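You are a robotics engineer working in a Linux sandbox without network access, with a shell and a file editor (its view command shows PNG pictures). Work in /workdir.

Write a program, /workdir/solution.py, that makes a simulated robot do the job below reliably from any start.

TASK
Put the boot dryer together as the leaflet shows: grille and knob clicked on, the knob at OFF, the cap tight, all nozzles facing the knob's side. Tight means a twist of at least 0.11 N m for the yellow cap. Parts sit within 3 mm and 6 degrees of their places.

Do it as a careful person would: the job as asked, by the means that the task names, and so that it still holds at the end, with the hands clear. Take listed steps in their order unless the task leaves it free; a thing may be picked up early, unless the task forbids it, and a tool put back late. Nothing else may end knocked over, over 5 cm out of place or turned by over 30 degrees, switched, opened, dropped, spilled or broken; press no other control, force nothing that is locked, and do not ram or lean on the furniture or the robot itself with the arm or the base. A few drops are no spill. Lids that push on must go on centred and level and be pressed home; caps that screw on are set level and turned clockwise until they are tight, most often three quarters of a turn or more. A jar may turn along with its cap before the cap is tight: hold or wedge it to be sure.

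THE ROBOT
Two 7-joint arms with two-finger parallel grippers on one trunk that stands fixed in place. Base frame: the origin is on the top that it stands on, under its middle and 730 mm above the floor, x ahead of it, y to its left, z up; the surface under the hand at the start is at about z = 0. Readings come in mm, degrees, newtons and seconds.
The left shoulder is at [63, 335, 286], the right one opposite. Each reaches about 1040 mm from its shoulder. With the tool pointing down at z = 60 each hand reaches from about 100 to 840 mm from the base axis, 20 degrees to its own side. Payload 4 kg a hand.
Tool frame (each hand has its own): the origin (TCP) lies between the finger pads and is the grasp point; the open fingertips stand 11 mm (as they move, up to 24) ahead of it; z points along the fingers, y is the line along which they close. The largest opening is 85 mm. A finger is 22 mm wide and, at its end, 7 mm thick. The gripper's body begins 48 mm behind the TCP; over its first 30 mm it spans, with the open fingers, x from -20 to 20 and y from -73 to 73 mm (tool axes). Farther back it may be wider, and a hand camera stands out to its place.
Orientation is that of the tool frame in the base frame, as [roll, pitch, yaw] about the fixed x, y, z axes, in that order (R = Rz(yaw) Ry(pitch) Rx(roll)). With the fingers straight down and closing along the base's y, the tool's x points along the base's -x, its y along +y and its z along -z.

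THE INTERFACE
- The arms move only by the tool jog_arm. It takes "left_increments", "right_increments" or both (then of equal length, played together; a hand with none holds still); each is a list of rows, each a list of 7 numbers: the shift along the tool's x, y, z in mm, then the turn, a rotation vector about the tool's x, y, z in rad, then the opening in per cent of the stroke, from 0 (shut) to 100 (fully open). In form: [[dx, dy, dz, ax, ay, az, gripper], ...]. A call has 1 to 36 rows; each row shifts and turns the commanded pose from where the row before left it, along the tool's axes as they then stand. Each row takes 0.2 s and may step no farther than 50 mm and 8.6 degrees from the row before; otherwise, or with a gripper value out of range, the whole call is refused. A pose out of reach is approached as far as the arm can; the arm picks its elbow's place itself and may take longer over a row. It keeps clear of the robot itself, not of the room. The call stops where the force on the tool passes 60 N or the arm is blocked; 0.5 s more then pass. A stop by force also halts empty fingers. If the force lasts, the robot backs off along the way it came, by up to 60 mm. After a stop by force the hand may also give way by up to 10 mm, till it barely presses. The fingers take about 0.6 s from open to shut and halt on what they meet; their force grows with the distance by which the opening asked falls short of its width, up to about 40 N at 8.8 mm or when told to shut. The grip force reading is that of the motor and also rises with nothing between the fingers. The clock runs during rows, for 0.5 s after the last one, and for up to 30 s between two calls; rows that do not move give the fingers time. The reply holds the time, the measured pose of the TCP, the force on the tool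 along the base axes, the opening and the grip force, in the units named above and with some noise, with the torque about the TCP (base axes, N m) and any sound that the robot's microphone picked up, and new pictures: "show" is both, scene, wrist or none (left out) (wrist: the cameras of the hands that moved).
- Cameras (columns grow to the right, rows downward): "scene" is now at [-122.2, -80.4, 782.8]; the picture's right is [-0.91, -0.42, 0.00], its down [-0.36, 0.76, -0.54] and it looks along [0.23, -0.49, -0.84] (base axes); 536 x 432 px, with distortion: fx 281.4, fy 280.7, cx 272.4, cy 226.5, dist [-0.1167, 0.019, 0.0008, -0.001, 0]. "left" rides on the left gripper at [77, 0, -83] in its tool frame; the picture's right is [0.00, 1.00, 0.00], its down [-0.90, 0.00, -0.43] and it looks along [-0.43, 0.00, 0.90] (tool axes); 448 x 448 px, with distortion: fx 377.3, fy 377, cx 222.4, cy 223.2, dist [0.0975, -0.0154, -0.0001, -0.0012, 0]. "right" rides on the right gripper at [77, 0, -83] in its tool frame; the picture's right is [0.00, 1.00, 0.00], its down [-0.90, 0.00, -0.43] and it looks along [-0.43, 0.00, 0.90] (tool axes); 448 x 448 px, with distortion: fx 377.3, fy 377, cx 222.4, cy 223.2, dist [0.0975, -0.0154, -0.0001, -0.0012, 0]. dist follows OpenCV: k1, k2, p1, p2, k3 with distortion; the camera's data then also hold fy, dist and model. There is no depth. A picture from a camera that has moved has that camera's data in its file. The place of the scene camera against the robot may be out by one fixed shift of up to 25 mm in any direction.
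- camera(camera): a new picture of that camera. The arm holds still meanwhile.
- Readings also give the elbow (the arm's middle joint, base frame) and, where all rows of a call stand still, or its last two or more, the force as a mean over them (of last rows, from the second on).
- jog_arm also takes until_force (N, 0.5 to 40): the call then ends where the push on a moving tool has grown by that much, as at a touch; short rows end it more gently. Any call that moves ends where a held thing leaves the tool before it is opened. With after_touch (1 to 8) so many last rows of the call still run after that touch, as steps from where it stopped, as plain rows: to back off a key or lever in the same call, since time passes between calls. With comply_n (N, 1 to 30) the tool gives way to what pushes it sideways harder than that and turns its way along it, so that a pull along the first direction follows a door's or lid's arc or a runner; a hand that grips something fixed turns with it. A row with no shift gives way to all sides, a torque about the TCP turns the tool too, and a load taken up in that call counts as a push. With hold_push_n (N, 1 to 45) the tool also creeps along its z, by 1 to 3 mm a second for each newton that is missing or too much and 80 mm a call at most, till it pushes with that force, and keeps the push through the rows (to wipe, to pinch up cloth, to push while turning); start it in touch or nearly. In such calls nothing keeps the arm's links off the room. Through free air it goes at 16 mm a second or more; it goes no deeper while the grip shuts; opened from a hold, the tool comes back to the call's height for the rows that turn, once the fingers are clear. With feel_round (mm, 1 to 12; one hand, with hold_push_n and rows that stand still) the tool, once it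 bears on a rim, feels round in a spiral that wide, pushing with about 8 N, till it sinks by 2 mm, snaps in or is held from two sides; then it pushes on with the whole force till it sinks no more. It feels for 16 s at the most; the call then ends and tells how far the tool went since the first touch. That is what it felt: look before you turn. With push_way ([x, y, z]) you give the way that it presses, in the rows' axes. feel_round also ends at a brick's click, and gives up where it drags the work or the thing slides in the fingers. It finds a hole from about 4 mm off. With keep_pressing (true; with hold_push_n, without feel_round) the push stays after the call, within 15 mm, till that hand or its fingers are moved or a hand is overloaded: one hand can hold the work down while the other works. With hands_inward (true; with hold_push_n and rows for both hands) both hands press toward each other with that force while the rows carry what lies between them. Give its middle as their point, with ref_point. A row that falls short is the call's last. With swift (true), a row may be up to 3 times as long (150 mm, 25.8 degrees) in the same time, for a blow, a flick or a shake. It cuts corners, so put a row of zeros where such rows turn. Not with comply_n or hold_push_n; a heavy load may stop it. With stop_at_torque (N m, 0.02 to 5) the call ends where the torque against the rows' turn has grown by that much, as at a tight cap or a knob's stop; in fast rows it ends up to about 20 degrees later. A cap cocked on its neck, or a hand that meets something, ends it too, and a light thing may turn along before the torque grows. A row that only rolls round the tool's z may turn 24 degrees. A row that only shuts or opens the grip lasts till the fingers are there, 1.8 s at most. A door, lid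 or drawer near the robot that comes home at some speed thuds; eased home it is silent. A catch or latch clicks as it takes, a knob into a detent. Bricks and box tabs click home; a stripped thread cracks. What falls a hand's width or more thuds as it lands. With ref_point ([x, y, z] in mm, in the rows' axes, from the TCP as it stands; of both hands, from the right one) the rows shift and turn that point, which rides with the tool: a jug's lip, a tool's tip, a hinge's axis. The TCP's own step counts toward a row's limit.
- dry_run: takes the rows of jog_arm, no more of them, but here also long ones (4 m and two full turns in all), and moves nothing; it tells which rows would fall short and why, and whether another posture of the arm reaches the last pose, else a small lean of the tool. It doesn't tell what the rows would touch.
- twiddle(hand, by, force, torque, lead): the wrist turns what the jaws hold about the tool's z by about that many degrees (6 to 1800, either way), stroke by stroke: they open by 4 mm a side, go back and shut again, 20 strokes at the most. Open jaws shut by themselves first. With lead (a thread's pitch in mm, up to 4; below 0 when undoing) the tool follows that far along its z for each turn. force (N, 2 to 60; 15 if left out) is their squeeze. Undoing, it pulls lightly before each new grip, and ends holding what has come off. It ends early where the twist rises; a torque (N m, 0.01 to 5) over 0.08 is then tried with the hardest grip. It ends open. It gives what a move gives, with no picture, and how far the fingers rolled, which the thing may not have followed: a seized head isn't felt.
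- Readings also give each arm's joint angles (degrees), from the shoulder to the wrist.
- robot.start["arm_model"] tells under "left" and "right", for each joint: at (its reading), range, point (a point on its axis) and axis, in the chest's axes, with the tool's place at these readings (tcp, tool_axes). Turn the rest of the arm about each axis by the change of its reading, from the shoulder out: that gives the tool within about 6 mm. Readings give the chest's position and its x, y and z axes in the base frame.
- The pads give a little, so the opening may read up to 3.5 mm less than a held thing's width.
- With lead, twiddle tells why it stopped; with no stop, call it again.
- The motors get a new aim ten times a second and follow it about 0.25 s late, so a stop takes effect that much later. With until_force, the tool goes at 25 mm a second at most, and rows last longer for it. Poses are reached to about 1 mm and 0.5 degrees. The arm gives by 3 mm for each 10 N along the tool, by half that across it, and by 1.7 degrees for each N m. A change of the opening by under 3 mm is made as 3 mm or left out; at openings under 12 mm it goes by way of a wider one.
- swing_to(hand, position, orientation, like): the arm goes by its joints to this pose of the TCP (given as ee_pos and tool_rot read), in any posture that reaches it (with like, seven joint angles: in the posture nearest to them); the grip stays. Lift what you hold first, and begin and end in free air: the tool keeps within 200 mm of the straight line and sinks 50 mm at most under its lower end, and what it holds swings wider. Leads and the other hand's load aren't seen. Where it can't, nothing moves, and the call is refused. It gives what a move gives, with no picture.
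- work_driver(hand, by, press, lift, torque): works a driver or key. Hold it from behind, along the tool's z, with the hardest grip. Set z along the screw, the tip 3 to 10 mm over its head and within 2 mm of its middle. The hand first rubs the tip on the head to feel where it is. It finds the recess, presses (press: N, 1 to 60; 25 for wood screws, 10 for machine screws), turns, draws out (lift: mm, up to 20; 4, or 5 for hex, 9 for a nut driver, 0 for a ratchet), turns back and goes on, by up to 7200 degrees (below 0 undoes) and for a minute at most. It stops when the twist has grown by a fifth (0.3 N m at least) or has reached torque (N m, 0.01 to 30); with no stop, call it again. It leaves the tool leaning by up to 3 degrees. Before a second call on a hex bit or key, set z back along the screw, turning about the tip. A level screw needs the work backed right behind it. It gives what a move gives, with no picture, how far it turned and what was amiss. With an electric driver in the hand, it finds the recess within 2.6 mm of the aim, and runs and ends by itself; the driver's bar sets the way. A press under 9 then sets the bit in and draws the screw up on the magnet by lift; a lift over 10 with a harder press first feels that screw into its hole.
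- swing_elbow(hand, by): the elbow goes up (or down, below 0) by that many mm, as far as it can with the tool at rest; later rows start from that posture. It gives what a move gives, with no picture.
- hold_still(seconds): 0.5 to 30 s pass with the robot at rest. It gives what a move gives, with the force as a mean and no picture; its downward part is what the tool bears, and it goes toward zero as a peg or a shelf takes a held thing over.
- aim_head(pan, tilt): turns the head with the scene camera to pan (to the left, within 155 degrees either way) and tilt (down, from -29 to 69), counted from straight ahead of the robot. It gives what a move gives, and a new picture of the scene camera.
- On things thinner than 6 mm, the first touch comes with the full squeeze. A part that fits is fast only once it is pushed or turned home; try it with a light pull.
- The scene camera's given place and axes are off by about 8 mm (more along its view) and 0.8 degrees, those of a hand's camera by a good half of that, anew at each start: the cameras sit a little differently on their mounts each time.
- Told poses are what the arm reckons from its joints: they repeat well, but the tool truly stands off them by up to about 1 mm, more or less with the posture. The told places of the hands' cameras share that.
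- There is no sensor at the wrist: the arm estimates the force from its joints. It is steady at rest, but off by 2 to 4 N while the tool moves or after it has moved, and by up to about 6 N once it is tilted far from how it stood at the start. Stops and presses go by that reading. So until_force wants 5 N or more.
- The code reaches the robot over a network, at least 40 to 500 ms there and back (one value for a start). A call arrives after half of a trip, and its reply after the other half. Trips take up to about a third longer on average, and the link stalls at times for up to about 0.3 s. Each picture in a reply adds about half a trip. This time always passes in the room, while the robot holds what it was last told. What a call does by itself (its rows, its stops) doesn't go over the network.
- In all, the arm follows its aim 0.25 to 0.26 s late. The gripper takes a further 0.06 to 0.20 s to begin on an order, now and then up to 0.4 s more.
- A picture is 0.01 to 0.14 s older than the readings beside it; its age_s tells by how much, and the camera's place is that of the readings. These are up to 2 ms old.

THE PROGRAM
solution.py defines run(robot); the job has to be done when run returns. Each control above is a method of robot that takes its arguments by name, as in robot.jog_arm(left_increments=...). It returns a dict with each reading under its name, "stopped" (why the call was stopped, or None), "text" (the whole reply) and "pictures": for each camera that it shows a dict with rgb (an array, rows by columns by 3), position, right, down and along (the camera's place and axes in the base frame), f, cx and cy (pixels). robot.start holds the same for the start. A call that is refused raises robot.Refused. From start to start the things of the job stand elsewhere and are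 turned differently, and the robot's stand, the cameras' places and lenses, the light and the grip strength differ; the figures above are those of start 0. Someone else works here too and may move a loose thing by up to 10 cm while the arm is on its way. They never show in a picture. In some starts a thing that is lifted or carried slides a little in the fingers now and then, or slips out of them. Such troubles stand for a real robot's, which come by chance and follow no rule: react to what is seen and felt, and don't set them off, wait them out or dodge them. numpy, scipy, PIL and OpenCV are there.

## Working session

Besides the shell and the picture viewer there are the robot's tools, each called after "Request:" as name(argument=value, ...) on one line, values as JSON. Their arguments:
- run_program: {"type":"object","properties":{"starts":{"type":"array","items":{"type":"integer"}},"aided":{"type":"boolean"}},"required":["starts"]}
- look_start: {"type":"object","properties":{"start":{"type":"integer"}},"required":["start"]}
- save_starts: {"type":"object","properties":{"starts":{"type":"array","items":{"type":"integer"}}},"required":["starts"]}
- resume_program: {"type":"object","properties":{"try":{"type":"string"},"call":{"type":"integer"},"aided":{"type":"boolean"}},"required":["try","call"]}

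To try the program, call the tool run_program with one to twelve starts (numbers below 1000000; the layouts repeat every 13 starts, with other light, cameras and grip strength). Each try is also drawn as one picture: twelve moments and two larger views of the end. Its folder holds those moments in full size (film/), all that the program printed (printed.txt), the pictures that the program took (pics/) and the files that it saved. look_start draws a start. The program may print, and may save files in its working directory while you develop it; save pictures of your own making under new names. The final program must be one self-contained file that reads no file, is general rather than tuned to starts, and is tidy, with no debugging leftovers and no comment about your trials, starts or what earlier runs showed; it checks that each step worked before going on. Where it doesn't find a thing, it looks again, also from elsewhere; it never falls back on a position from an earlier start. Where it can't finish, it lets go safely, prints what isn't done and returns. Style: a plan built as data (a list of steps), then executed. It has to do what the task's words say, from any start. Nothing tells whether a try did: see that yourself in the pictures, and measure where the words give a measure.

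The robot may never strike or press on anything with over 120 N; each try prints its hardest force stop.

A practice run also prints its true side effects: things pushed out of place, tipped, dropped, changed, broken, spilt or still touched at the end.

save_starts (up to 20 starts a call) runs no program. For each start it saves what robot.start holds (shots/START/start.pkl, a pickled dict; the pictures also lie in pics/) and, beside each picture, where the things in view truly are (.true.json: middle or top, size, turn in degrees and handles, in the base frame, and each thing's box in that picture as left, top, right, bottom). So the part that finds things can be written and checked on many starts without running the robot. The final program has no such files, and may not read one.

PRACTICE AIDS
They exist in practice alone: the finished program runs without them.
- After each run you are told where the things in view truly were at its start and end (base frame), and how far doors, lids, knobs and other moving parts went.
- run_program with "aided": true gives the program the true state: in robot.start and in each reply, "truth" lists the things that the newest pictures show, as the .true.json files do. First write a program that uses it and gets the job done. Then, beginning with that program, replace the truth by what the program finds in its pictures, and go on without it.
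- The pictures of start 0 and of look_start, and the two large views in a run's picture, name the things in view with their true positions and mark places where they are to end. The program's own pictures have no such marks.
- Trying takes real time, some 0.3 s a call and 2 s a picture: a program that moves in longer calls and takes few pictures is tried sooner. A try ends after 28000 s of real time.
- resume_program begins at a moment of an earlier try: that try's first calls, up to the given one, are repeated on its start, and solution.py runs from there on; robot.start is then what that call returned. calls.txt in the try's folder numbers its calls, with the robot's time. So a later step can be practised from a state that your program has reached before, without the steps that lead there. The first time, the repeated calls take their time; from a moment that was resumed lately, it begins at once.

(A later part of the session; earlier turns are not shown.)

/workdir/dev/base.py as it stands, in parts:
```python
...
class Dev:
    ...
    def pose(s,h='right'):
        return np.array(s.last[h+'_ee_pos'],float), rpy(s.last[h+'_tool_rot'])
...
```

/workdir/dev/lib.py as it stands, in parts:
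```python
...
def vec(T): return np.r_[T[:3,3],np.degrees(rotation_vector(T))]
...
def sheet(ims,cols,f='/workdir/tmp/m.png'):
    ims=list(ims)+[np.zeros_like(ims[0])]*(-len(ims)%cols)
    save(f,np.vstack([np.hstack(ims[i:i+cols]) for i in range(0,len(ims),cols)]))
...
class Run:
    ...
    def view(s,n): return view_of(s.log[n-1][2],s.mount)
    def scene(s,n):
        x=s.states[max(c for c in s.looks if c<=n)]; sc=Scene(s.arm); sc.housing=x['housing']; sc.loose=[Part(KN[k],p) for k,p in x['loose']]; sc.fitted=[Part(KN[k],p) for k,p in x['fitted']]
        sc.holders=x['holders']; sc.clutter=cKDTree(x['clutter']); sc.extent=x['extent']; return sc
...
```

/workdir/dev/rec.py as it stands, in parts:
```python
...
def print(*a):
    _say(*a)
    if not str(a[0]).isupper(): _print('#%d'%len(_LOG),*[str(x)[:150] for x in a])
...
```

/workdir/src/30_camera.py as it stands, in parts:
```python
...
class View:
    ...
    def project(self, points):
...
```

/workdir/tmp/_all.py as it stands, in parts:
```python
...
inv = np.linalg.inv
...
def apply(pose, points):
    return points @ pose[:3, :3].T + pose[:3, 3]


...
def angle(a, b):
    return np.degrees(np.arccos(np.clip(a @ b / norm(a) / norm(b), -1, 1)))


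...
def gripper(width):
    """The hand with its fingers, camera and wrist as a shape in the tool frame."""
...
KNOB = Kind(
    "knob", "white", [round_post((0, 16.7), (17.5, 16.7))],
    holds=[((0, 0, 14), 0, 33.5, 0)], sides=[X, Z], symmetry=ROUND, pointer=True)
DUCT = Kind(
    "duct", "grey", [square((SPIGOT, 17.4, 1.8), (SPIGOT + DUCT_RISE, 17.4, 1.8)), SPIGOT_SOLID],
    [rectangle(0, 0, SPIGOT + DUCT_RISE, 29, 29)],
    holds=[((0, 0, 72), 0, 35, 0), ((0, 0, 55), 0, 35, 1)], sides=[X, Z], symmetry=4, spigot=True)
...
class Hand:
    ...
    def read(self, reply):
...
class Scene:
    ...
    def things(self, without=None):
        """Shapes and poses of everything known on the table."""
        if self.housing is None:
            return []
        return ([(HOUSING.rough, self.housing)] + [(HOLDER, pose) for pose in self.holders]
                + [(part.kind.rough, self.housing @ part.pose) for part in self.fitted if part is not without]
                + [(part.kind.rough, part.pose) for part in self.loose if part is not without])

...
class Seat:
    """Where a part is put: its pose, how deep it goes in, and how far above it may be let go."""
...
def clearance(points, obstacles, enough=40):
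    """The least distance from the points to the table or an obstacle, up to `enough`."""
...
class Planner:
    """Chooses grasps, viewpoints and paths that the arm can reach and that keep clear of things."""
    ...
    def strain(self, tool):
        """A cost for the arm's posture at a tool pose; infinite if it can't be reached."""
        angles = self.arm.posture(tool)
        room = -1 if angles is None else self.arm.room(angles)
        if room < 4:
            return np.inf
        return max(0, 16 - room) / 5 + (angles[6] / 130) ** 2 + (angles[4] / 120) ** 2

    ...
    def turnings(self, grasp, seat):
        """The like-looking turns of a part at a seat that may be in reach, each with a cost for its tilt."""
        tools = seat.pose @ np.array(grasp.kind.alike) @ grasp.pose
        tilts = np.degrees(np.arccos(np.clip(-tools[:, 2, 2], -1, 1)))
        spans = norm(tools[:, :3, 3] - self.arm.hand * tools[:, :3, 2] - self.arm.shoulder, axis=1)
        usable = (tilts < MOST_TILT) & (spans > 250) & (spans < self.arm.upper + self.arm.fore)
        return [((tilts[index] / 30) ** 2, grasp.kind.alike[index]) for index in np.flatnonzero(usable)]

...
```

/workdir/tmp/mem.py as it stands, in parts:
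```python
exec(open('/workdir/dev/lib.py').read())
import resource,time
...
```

Request:
run_program(starts=[0,1,2,3,4,5])

```text
start 0: the program ran to its end; ended at 1305 s after 563 calls; force stops 0; side effects: none; picture: runs/022_start0/film.png
truly, at the start (base frame, mm): fan housing middle [219.0, -591.0, 38.0], turned 109.0 degrees; air duct middle [202.0, -1001.0, 51.0], turned 88.0 degrees; air duct middle [284.0, -931.0, 51.0], turned 88.0 degrees; air duct middle [204.0, -929.0, 51.0], turned 88.0 degrees; air duct middle [286.0, -860.0, 51.0], turned 88.0 degrees; air duct middle [206.0, -857.0, 51.0], turned 88.0 degrees; orange boot nozzle middle [191.0, -306.0, 56.0], turned 85.0 degrees; blue shoe nozzle middle [175.0, -236.0, 59.0], turned 85.0 degrees; orange boot nozzle middle [204.0, -170.0, 56.0], turned 85.0 degrees; blue shoe nozzle middle [187.0, -100.0, 59.0], turned 85.0 degrees; white filter middle [402.0, -954.0, 8.0], turned 96.0 degrees; green scent capsule middle [409.0, -394.0, 21.0], turned 61.0 degrees; blue grille middle [387.0, -856.0, 12.0], turned 97.0 degrees; yellow cap middle [286.0, -351.0, 13.0], turned 116.0 degrees; timer knob middle [293.0, -214.0, 9.0], turned 169.0 degrees; leaflet middle [-84.0, -789.0, 133.0], turned 76.0 degrees
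truly, at the end (base frame, mm): fan housing middle [219.0, -591.0, 38.0], turned 109.0 degrees; air duct middle [218.0, -724.0, 160.0], turned 110.0 degrees; air duct middle [135.0, -488.0, 160.0], turned 109.0 degrees; air duct middle [218.0, -724.0, 90.0], turned 109.0 degrees; air duct middle [191.0, -648.0, 90.0], turned 109.0 degrees; air duct middle [162.0, -563.0, 90.0], turned 109.0 degrees; air duct middle [135.0, -488.0, 90.0], turned 109.0 degrees; orange boot nozzle middle [156.0, -480.0, 235.0], turned 110.0 degrees; blue shoe nozzle middle [191.0, -648.0, 168.0], turned 109.0 degrees; orange boot nozzle middle [239.0, -716.0, 235.0], turned 110.0 degrees; blue shoe nozzle middle [162.0, -563.0, 168.0], turned 109.0 degrees; blue grille middle [285.0, -664.0, 71.0], turned 110.0 degrees; yellow cap middle [250.0, -565.0, 78.0], turned 61.0 degrees; timer knob middle [220.0, -480.0, 75.0], turned 109.0 degrees; red side board middle [390.0, 70.0, 43.0], turned 90.0 degrees; red side board middle [336.0, 70.0, 43.0], turned 90.0 degrees
#69 test drop at [ 326. -736.  128.]
#69 Trying again to set the grille over the filter: the grille slipped out of the fingers.
#178 test drop at [ 303. -234.   78.]
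#178 Trying again to set the knob on the shaft: the knob slipped out of the fingers.
#351 test drop at [ 213. -115.  218.]
#351 Trying again to plug a shoe nozzle onto column 3: the shoe nozzle slipped out of the fingers.
#425 test drop at [ 257. -880.  199.]
#425 Trying again to plug a duct onto column 1: the duct slipped out of the fingers.
#471 test drop at [ 274. -653.  300.]
#471 Trying again to plug a boot nozzle onto column 1: the boot nozzle slipped out of the fingers.
#517 Trying again to plug a boot nozzle onto column 4: the boot nozzle was not where it had been seen.
#561 The boot dryer is put together.
cpu 101 MB 256

start 1: the program ran to its end; ended at 1173 s after 481 calls; force stops 0; side effects: boots shoe0 on the floor; picture: runs/022_start1/film.png
truly, at the start (base frame, mm): fan housing middle [212.0, -505.0, 38.0], turned 87.0 degrees; air duct middle [230.0, -875.0, 51.0], turned 95.0 degrees; air duct middle [151.0, -882.0, 51.0], turned 95.0 degrees; air duct middle [224.0, -803.0, 51.0], turned 95.0 degrees; air duct middle [144.0, -810.0, 51.0], turned 95.0 degrees; air duct middle [217.0, -731.0, 51.0], turned 95.0 degrees; air duct middle [137.0, -738.0, 51.0], turned 95.0 degrees; orange boot nozzle middle [208.0, -216.0, 56.0], turned 109.0 degrees; blue shoe nozzle middle [165.0, -159.0, 59.0], turned 109.0 degrees; orange boot nozzle middle [164.0, -88.0, 56.0], turned 109.0 degrees; blue shoe nozzle middle [120.0, -31.0, 59.0], turned 109.0 degrees; green scent capsule middle [420.0, -315.0, 21.0], turned 116.0 degrees; blue grille middle [385.0, -686.0, 12.0], turned 74.0 degrees; yellow cap middle [275.0, -136.0, 13.0], turned 80.0 degrees; timer knob middle [353.0, -100.0, 9.0], turned 129.0 degrees; red side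 board middle [390.0, 170.0, 43.0], turned 90.0 degrees
truly, at the end (base frame, mm): fan housing middle [211.0, -502.0, 38.0], turned 87.0 degrees; air duct middle [230.0, -875.0, 51.0], turned 95.0 degrees; air duct middle [161.0, -625.0, 90.0], turned -3.0 degrees; air duct middle [172.0, -375.0, 90.0], turned -92.0 degrees; air duct middle [231.0, -524.0, 82.0], turned -107.0 degrees; orange boot nozzle middle [208.0, -216.0, 56.0], turned 109.0 degrees; orange boot nozzle middle [164.0, -88.0, 56.0], turned 109.0 degrees; yellow cap middle [250.0, -489.0, 78.0], turned -14.0 degrees; timer knob middle [254.0, -399.0, 75.0], turned 88.0 degrees; red side board middle [390.0, 170.0, 43.0], turned 90.0 degrees; nozzle holder middle [154.0, -127.0, 13.0], turned 109.0 degrees; red side board middle [336.0, 170.0, 43.0], turned 90.0 degrees; divider middle [282.0, 170.0, 43.0], turned 90.0 degrees; divider middle [228.0, 170.0, 43.0], turned 90.0 degrees; end board middle [174.0, 170.0, 103.0], turned 90.0 degrees; board stand middle [255.0, 170.0, 16.0], turned 90.0 degrees
#40 test drop at [ 285. -676.  129.]
#40 Trying again to lay the filter in the recess: the filter slipped out of the fingers.
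#177 test drop at [ 301. -354.  130.]
#177 Trying again to set the knob on the shaft: the knob slipped out of the fingers.
#254 test drop at [ 270. -503.  196.]
#254 Trying again to plug a duct onto column 4: the duct slipped out of the fingers.
#300 test drop at [ 176. -542.  189.]
#300 Trying again to plug a duct onto column 3: the duct slipped out of the fingers.
#394 test drop at [ 253. -455.  253.]
#394 Trying again to plug a shoe nozzle onto column 2: the shoe nozzle slipped out of the fingers.
#480 Could not plug a shoe nozzle onto column 3: no shoe nozzle was found.
#480 Not done: plug a shoe nozzle onto column 3; plug a duct onto column 4; plug a duct onto column 1; plug a boot nozzle onto column 1; plug a boot nozzle onto colu
cpu 154 MB 267

start 2: the program ran to its end; ended at 199 s after 75 calls; force stops 0; side effects: none; picture: runs/022_start2/film.png
truly, at the start (base frame, mm): fan housing middle [213.0, -571.0, 38.0], turned 86.0 degrees; air duct middle [285.0, -939.0, 51.0], turned 107.0 degrees; air duct middle [209.0, -962.0, 51.0], turned 107.0 degrees; air duct middle [264.0, -870.0, 51.0], turned 107.0 degrees; air duct middle [188.0, -893.0, 51.0], turned 107.0 degrees; air duct middle [244.0, -801.0, 51.0], turned 107.0 degrees; air duct middle [167.0, -824.0, 51.0], turned 107.0 degrees; orange boot nozzle middle [227.0, -356.0, 56.0], turned 97.0 degrees; blue shoe nozzle middle [195.0, -291.0, 59.0], turned 97.0 degrees; orange boot nozzle middle [209.0, -221.0, 56.0], turned 97.0 degrees; blue shoe nozzle middle [178.0, -156.0, 59.0], turned 97.0 degrees; white filter middle [377.0, -871.0, 8.0], turned 84.0 degrees; green scent capsule middle [422.0, -453.0, 21.0], turned 102.0 degrees; blue grille middle [378.0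, -775.0, 12.0], turned 84.0 degrees; yellow cap middle [332.0, -325.0, 13.0], turned 99.0 degrees; timer knob middle [366.0, -200.0, 9.0], turned 167.0 degrees
truly, at the end (base frame, mm): fan housing middle [213.0, -571.0, 38.0], turned 86.0 degrees; air duct middle [285.0, -939.0, 51.0], turned 107.0 degrees; air duct middle [209.0, -962.0, 51.0], turned 107.0 degrees; air duct middle [264.0, -870.0, 51.0], turned 107.0 degrees; air duct middle [188.0, -893.0, 51.0], turned 107.0 degrees; air duct middle [244.0, -801.0, 51.0], turned 107.0 degrees; air duct middle [167.0, -824.0, 51.0], turned 107.0 degrees; orange boot nozzle middle [227.0, -356.0, 56.0], turned 97.0 degrees; blue shoe nozzle middle [195.0, -291.0, 59.0], turned 97.0 degrees; orange boot nozzle middle [209.0, -221.0, 56.0], turned 97.0 degrees; blue shoe nozzle middle [178.0, -156.0, 59.0], turned 97.0 degrees; white filter middle [244.0, -664.0, 51.0], turned 85.0 degrees; green scent capsule middle [422.0, -453.0, 21.0], turned 102.0 degrees; blue grille middle [373.0, -825.0, 13.0], turned 34.0 degrees; yellow cap middle [332.0, -325.0, 13.0], turned 99.0 degrees; timer knob middle [366.0, -200.0, 9.0], turned 167.0 degrees
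#66 test drop at [ 292. -712.  134.]
#66 Trying again to set the grille over the filter: the grille slipped out of the fingers.
#73 Could not set the grille over the filter: the grille lies where it can't be gripped.
#73 Not done: set the grille over the filter; click the grille on; put the capsule in the neck; set the cap on the neck; screw the cap tight; set the knob on the sh
cpu 34 MB 195

start 3: the program ran to its end; ended at 1458 s after 605 calls; force stops 0; side effects: none; picture: runs/022_start3/film.png
truly, at the start (base frame, mm): fan housing middle [214.0, -599.0, 38.0], turned 75.0 degrees; air duct middle [237.0, -994.0, 51.0], turned 91.0 degrees; air duct middle [157.0, -994.0, 51.0], turned 91.0 degrees; air duct middle [236.0, -922.0, 51.0], turned 91.0 degrees; air duct middle [156.0, -922.0, 51.0], turned 91.0 degrees; air duct middle [235.0, -850.0, 51.0], turned 91.0 degrees; air duct middle [155.0, -850.0, 51.0], turned 91.0 degrees; orange boot nozzle middle [190.0, -335.0, 56.0], turned 74.0 degrees; blue shoe nozzle middle [187.0, -263.0, 59.0], turned 74.0 degrees; orange boot nozzle middle [228.0, -204.0, 56.0], turned 74.0 degrees; blue shoe nozzle middle [224.0, -132.0, 59.0], turned 74.0 degrees; white filter middle [371.0, -988.0, 8.0], turned 102.0 degrees; green scent capsule middle [322.0, -326.0, 21.0], turned 112.0 degrees; yellow cap middle [382.0, -246.0, 13.0], turned 96.0 degrees; timer knob middle [340.0, -187.0, 9.0], turned 116.0 degrees; red side board middle [390.0, 70.0, 43.0], turned 90.0 degrees
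truly, at the end (base frame, mm): fan housing middle [213.0, -599.0, 38.0], turned 75.0 degrees; air duct middle [237.0, -994.0, 51.0], turned 91.0 degrees; air duct middle [157.0, -994.0, 51.0], turned 91.0 degrees; air duct middle [236.0, -922.0, 51.0], turned 91.0 degrees; air duct middle [156.0, -922.0, 51.0], turned 91.0 degrees; air duct middle [155.0, -850.0, 51.0], turned 91.0 degrees; orange boot nozzle middle [190.0, -335.0, 56.0], turned 74.0 degrees; blue shoe nozzle middle [187.0, -263.0, 59.0], turned 74.0 degrees; orange boot nozzle middle [228.0, -204.0, 56.0], turned 74.0 degrees; blue shoe nozzle middle [224.0, -132.0, 59.0], turned 74.0 degrees; blue grille middle [226.0, -696.0, 71.0], turned 75.0 degrees; yellow cap middle [254.0, -595.0, 78.0], turned 24.0 degrees; timer knob middle [376.0, -675.0, 9.0], turned -166.0 degrees; red side board middle [390.0, 70.0, 43.0], turned 90.0 degrees; red side board middle [336.0, 70.0, 43.0], turned 90.0 degrees; divider middle [282.0, 70.0, 43.0], turned 90.0 degrees
#41 test drop at [ 304. -895.  176.]
#41 Trying again to lay the filter in the recess: the filter slipped out of the fingers.
#175 test drop at [ 306. -476.  137.]
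#175 Trying again to set the knob on the shaft: the knob slipped out of the fingers.
#251 Trying again to set the knob on the shaft: the knob would not go in.
#308 Trying again to set the knob on the shaft: the knob would not go in.
#362 Trying again to set the knob on the shaft: the knob would not go in.
#415 Trying again to set the knob on the shaft: the knob would not go in.
#475 Trying again to set the knob on the shaft: the knob would not go in.
#532 Trying again to set the knob on the shaft: the knob would not go in.
#590 Trying again to set the knob on the shaft: the knob would not go in.
#590 Could not set the knob on the shaft: it did not work after several attempts.
#590 Not done: set the knob on the shaft; click the knob on; turn the knob to OFF; plug a duct onto column 4; plug a duct onto column 3; plug a duct onto column 2; p
cpu 52 MB 193

start 4: the program ran to its end; ended at 862 s after 455 calls; force stops 0; side effects: none; picture: runs/022_start4/film.png
truly, at the start (base frame, mm): fan housing middle [212.0, -582.0, 38.0], turned 100.0 degrees; air duct middle [270.0, -961.0, 51.0], turned 108.0 degrees; air duct middle [194.0, -985.0, 51.0], turned 108.0 degrees; air duct middle [248.0, -892.0, 51.0], turned 108.0 degrees; air duct middle [172.0, -916.0, 51.0], turned 108.0 degrees; air duct middle [226.0, -824.0, 51.0], turned 108.0 degrees; air duct middle [150.0, -848.0, 51.0], turned 108.0 degrees; orange boot nozzle middle [230.0, -354.0, 56.0], turned 95.0 degrees; blue shoe nozzle middle [200.0, -288.0, 59.0], turned 95.0 degrees; orange boot nozzle middle [217.0, -218.0, 56.0], turned 95.0 degrees; blue shoe nozzle middle [188.0, -153.0, 59.0], turned 95.0 degrees; green scent capsule middle [368.0, -389.0, 21.0], turned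 94.0 degrees; blue grille middle [389.0, -795.0, 12.0], turned 65.0 degrees; yellow cap middle [309.0, -267.0, 13.0], turned 60.0 degrees; timer knob middle [295.0, -171.0, 9.0], turned 161.0 degrees; red side board middle [390.0, 70.0, 43.0], turned 90.0 degrees
truly, at the end (base frame, mm): fan housing middle [212.0, -582.0, 38.0], turned 100.0 degrees; air duct middle [147.0, -467.0, 160.0], turned 10.0 degrees; air duct middle [189.0, -712.0, 160.0], turned 100.0 degrees; air duct middle [176.0, -633.0, 90.0], turned 99.0 degrees; air duct middle [189.0, -712.0, 90.0], turned 99.0 degrees; air duct middle [147.0, -466.0, 90.0], turned 99.0 degrees; air duct middle [160.0, -545.0, 90.0], turned -171.0 degrees; orange boot nozzle middle [211.0, -708.0, 235.0], turned 100.0 degrees; blue shoe nozzle middle [175.0, -633.0, 168.0], turned 99.0 degrees; orange boot nozzle middle [169.0, -463.0, 235.0], turned 100.0 degrees; blue shoe nozzle middle [160.0, -544.0, 168.0], turned 99.0 degrees; blue grille middle [265.0, -664.0, 71.0], turned 100.0 degrees; yellow cap middle [247.0, -560.0, 78.0], turned -4.0 degrees; timer knob middle [232.0, -472.0, 75.0], turned 100.0 degrees; red side board middle [390.0, 70.0, 43.0], turned 90.0 degrees; red side board middle [336.0, 70.0, 43.0], turned 90.0 degrees
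#40 test drop at [ 306. -749.  123.]
#40 Trying again to lay the filter in the recess: the filter slipped out of the fingers.
#224 test drop at [ 177. -646.  189.]
#224 Trying again to plug a duct onto column 3: the duct slipped out of the fingers.
#453 The boot dryer is put together.
cpu 64 MB 190

start 5: the program ran to its end; ended at 1076 s after 493 calls; force stops 0; side effects: none; picture: runs/022_start5/film.png
truly, at the start (base frame, mm): fan housing middle [194.0, -614.0, 38.0], turned 92.0 degrees; air duct middle [188.0, -1005.0, 51.0], turned 95.0 degrees; air duct middle [261.0, -926.0, 51.0], turned 95.0 degrees; air duct middle [181.0, -933.0, 51.0], turned 95.0 degrees; air duct middle [255.0, -854.0, 51.0], turned 95.0 degrees; air duct middle [175.0, -861.0, 51.0], turned 95.0 degrees; orange boot nozzle middle [212.0, -368.0, 56.0], turned 96.0 degrees; blue shoe nozzle middle [182.0, -303.0, 59.0], turned 96.0 degrees; orange boot nozzle middle [197.0, -233.0, 56.0], turned 96.0 degrees; blue shoe nozzle middle [167.0, -168.0, 59.0], turned 96.0 degrees; white filter middle [372.0, -938.0, 8.0], turned 84.0 degrees; green scent capsule middle [325.0, -415.0, 21.0], turned 117.0 degrees; blue grille middle [400.0, -748.0, 12.0], turned 87.0 degrees; yellow cap middle [301.0, -288.0, 13.0], turned 94.0 degrees; timer knob middle [351.0, -172.0, 9.0], turned 147.0 degrees; red side board middle [390.0, 70.0, 43.0], turned 90.0 degrees
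truly, at the end (base frame, mm): fan housing middle [193.0, -612.0, 38.0], turned 92.0 degrees; air duct middle [153.0, -738.0, 160.0], turned 93.0 degrees; air duct middle [143.0, -489.0, 160.0], turned 92.0 degrees; air duct middle [153.0, -738.0, 90.0], turned 92.0 degrees; air duct middle [150.0, -659.0, 90.0], turned 92.0 degrees; air duct middle [147.0, -569.0, 90.0], turned 92.0 degrees; air duct middle [144.0, -489.0, 90.0], turned 92.0 degrees; orange boot nozzle middle [175.0, -737.0, 235.0], turned 93.0 degrees; blue shoe nozzle middle [150.0, -659.0, 168.0], turned 92.0 degrees; orange boot nozzle middle [166.0, -488.0, 235.0], turned 93.0 degrees; blue shoe nozzle middle [147.0, -569.0, 168.0], turned 92.0 degrees; blue grille middle [234.0, -701.0, 71.0], turned 92.0 degrees; yellow cap middle [231.0, -596.0, 78.0], turned 24.0 degrees; timer knob middle [228.0, -506.0, 75.0], turned 92.0 degrees; red side board middle [390.0, 70.0, 43.0], turned 90.0 degrees; red side board middle [336.0, 70.0, 43.0], turned 90.0 degrees
#236 test drop at [ 177. -887.  163.]
#236 Trying again to plug a duct onto column 2: the duct slipped out of the fingers.
#281 test drop at [ 221. -877.  154.]
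#281 Trying again to plug a duct onto column 1: the duct slipped out of the fingers.
#325 test drop at [ 253. -443.  239.]
#325 Trying again to plug a shoe nozzle onto column 2: the shoe nozzle slipped out of the fingers.
#491 The boot dryer is put together.
cpu 76 MB 192
```

```bash
cd /workdir; sed -n '/test drop/,$p' runs/022_start2/notes.txt | cut -c1-130; sed -n '/#175/,/#251/p' runs/022_start3/notes.txt | grep -v housing | cut -c1-130 | head -32; sed -n '/#300/,$p' runs/022_start1/notes.txt | grep -v -E "housing \[|load|support" | cut -c1-130 | head -50
cat > tmp/t.py <<'E'
exec(open('/workdir/dev/lib.py').read())
ims=[]
def add(name,calls):
    R=Run(name)
    for n in calls:
        n=min(R.looks,key=lambda c:abs(c-n)); v=R.view(n); im=v.rgb.copy(); cv2.putText(im,'%s #%d'%(name[-2:],n),(5,20),0,.7,(255,0,255),2); ims.append(im)
add('022_start2',[69,73]); add('022_start3',[182,192]); add('022_start1',[304,306,399,403])
sheet([cv2.resize(i,(400,400),interpolation=cv2.INTER_AREA) for i in ims],4)
E
python3 tmp/t.py
```

```text
#66 t=175 test drop at [ 292. -712.  134.]
#66 t=175 Trying again to set the grille over the filter: the grille slipped out of the fingers.
#66 t=175 > search grille
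#67 t=177 > look_around 
#73 t=190    found grille [376.7, -829.1, 21.7, -143.5, 75.6, 37.8] 0.94
#73 t=190 Could not set the grille over the filter: the grille lies where it can't be gripped.
#73 t=190 Not done: set the grille over the filter; click the grille on; put the capsule in the neck; set the cap on the neck; scr
#73 t=190 > unwind 
#175 t=451 test drop at [ 306. -476.  137.]
#175 t=451 Trying again to set the knob on the shaft: the knob slipped out of the fingers.
#175 t=451 > search knob
#176 t=453 > look_around 
#182 t=467    found knob [334.5, -403.4, 1.1, 0.0, -0.0, 0.0] 0.78
#182 t=467 > pick knob knob
#182 t=467 > unwind 
#186 t=480    locate True 0.72 [335.3, -403.2, 2.4, 0.0, 0.0, 0.0] d [1.5 0. ]
#192 t=489    locate True 0.73 [335.0, -403.2, 2.3, 0.0, 0.0, 0.0] d [0.3 0. ]
#194 t=492 > put  
#199 t=499    load knob 0.60->0.85 [-1.5, 0.5, -1.5, 0.3, 1.0, -0.0]
#203 t=504    load knob 0.71->0.87 [-0.1, 0.1, 0.2, 0.2, -0.0, -0.0]
#207 t=510 jog_arm z 104.8 row 5: the force on the tool changed by as much as was asked 
#209 t=528    load knob 0.72->0.88 [0.3, -0.0, 0.5, 0.3, 0.8, -0.0]
#214 t=534    load knob 0.41->0.85 [-0.5, 0.0, 0.1, 0.1, 0.2, 0.0]
#218 t=539    load knob 0.64->0.88 [0.1, 0.1, -0.3, 0.1, -0.0, -0.0]
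#220 t=542 jog_arm z 104.3 row 5: the force on the tool changed by as much as was asked 
#222 t=560    load knob 0.65->0.90 [0.1, -0.5, 0.4, 0.1, 0.7, 0.0]
#227 t=566    load knob 0.66->0.84 [-0.4, 0.4, -0.1, 0.2, 0.3, -0.0]
#231 t=571    load knob 0.78->0.88 [-0.0, -0.2, -0.2, -0.0, -0.1, 0.0]
#235 t=577 jog_arm z 104.6 row 5: the force on the tool changed by as much as was asked 
#237 t=595    load knob 0.64->0.89 [0.4, 0.1, 0.1, 0.2, 0.5, -0.0]
#242 t=601    load knob 0.72->0.86 [-0.2, 0.1, 0.1, 0.0, 0.1, -0.0]
#246 t=606    load knob 0.81->0.86 [0.0, -0.2, 0.1, -0.0, -0.1, 0.0]
#248 t=609 jog_arm z 104.4 row 5: the force on the tool changed by as much as was asked 
#250 t=627    load knob 0.80->0.90 [0.1, -0.1, 0.3, 0.2, 0.7, -0.0]
#251 t=629 Trying again to set the knob on the shaft: the knob would not go in.
#300 t=724 test drop at [ 176. -542.  189.]
#300 t=724 Trying again to plug a duct onto column 3: the duct slipped out of the fingers.
#300 t=724 > search duct
#301 t=726 > look_around 
#307 t=739    found duct [185.9, -517.0, 82.4, 6.6, 89.9, -5.7] 0.91
#307 t=739 > pick duct duct
#307 t=739 > unwind 
#311 t=764    locate True 0.90 [223.1, -802.1, 5.6, -0.0, -0.0, 5.4] d [0.8 0.2]
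#317 t=773    locate True 0.90 [223.2, -802.2, 6.2, -0.0, -0.0, 5.4] d [0.6 0.1]
#319 t=777 > put  
#328 t=795 jog_arm z 133.3 row 16: the force on the tool changed by as much as was asked 
#331 t=800 SEATED duct 0.91 [ 0.1 -1.3 -0.1] 0.3
#331 t=800 > carry_out plug a duct onto column 2
#331 t=800 > pick duct duct
#333 t=804    locate True 0.93 [143.6, -809.1, 5.5, -0.0, -0.0, 5.4] d [1.  0.1]
#339 t=813    locate True 0.83 [143.7, -809.3, 6.0, -0.0, -0.0, 5.6] d [0.5 0.3]
#341 t=817 > put  
#352 t=836 jog_arm z 129.5 row 16: the force on the tool changed by as much as was asked 
#355 t=841 SEATED duct 0.92 [-0.3 -0.6 -0.4] 0.5
#355 t=841 > carry_out plug a duct onto column 1
#355 t=841 > pick duct duct
#357 t=846    locate True 0.92 [150.1, -881.3, 5.6, -0.0, -0.0, 5.2] d [0.6 0.1]
#363 t=855    locate True 0.83 [150.0, -881.6, 5.7, 0.0, -0.0, 6.0] d [0.3 0.8]
#365 t=859 > put  
#376 t=880 jog_arm z 135.9 row 15: the force on the tool changed by as much as was asked 
#379 t=884 SEATED duct 0.94 [-0.1 -1.4 -0.5] 0.4
#379 t=884 > carry_out plug a shoe nozzle onto column 2
#379 t=884 > pick shoe nozzle shoe nozzle
#379 t=884 > unwind 
#383 t=894    locate True 0.83 [163.0, -159.2, 4.2, 0.0, -0.0, 19.3] d [1.  0.3]
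#389 t=903    locate True 0.82 [163.0, -159.6, 4.8, 0.0, -0.0, 19.3] d [0.7 0. ]
#391 t=907 > put  
#393 t=913 jog_arm z 253.6 None thud
#394 t=915 jog_arm z 253.4 None thud, thud
#394 t=915 test drop at [ 253. -455.  253.]
#394 t=915 Trying again to plug a shoe nozzle onto column 2: the shoe nozzle slipped out of the fingers.
#394 t=915 > search shoe nozzle
#395 t=917 > look_around 
#401 t=933 > survey   
#411 t=956 > unwind 
#414 t=962 > survey   
#426 t=1000 > pick shoe nozzle shoe nozzle
#426 t=1000 > unwind 
#429 t=1023    locate True 0.86 [119.4, -30.7, 4.9, 0.0, 0.0, 19.5] d [1.  1.9]
#433 t=1030    locate True 0.86 [118.8, -31.1, 5.2, 0.0, -0.0, 19.2] d [0.7 0.4]
#435 t=1033 > put  
#445 t=1055 jog_arm z 201.3 row 15: the force on the tool changed by as much as was asked 
#448 t=1060 SEATED shoe nozzle 0.83 [-0.8  0.3 -1.8] 0.4
#448 t=1060 > carry_out plug a shoe nozzle onto column 3
#448 t=1060 > search shoe nozzle
```

View /workdir/tmp/m.png

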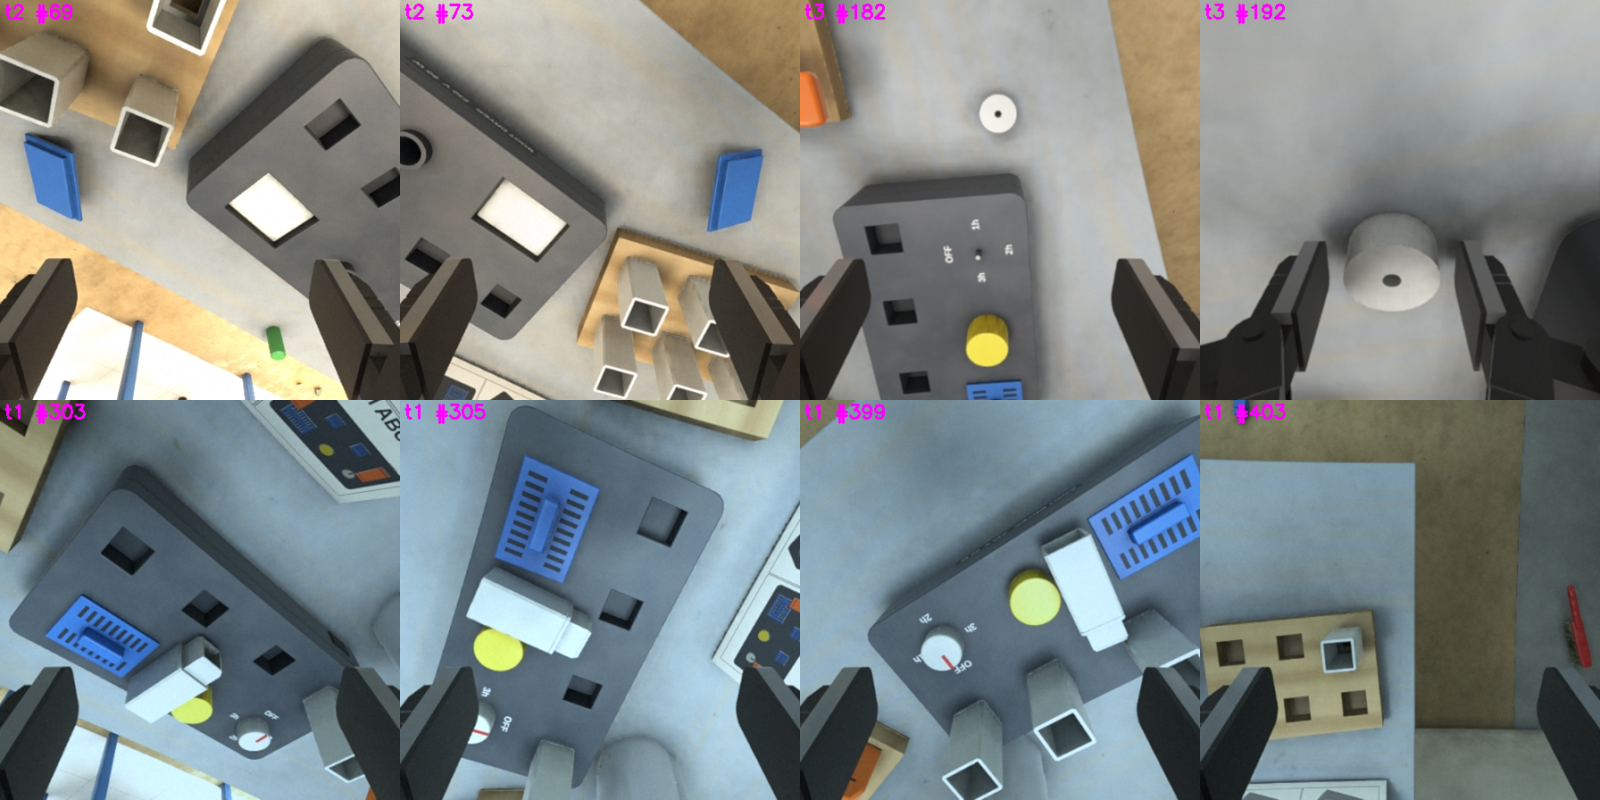

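```bash
cd /workdir; cat > tmp/t.py <<'E'
exec(open('/workdir/dev/lib.py').read())
import collections,time
R=Run('022_start1'); S=R.scene(311); P=Planner(R.arm,S); d=[p for p in S.loose if p.kind is DUCT and not p.standing][0]
print(vec(inv(S.housing)@d.pose))
obst=S.things(d)+S.fixtures; src=Seat(d.pose,drop=0); n=0
for g in DUCT.grasps:
    if g.passes:
        for c,spin in P.turnings(g,src):
            t=d.pose@spin@g.pose; room=clearance(apply(t,gripper(g.opening).skin),obst,5); n+=1
            if room>-1: print(vec(g.pose)[:3],'tilt %.0f'%angle(t[:3,2],-Z),'room %.1f'%room,P.strain(t))
print(n)
R=Run('022_start3'); v=R.view(186); k=[p for p in R.scene(187).loose if p.kind is KNOB][0]
g=np.stack(np.meshgrid(np.linspace(-20,20,400),np.linspace(-20,20,400)),-1); Pt=np.concatenate([g[...,1:2],g[...,0:1],np.full((400,400,1),17.5)],-1)
im=cv2.remap(v.rgb,v.project(apply(k.pose,Pt)).astype(np.float32),None,cv2.INTER_CUBIC); print('hole radius',np.sqrt((im[130:270,130:270].mean(2)<(im[130:270,130:270].mean(2).min()+im[130:140,130:140].mean())/2).sum()/np.pi)/10)
E
python3 tmp/t.py | tail -20
```

```text
[-25.1  -16.55  82.54   4.95  89.97  -4.11]
96
hole radius 2.970981848459616
```

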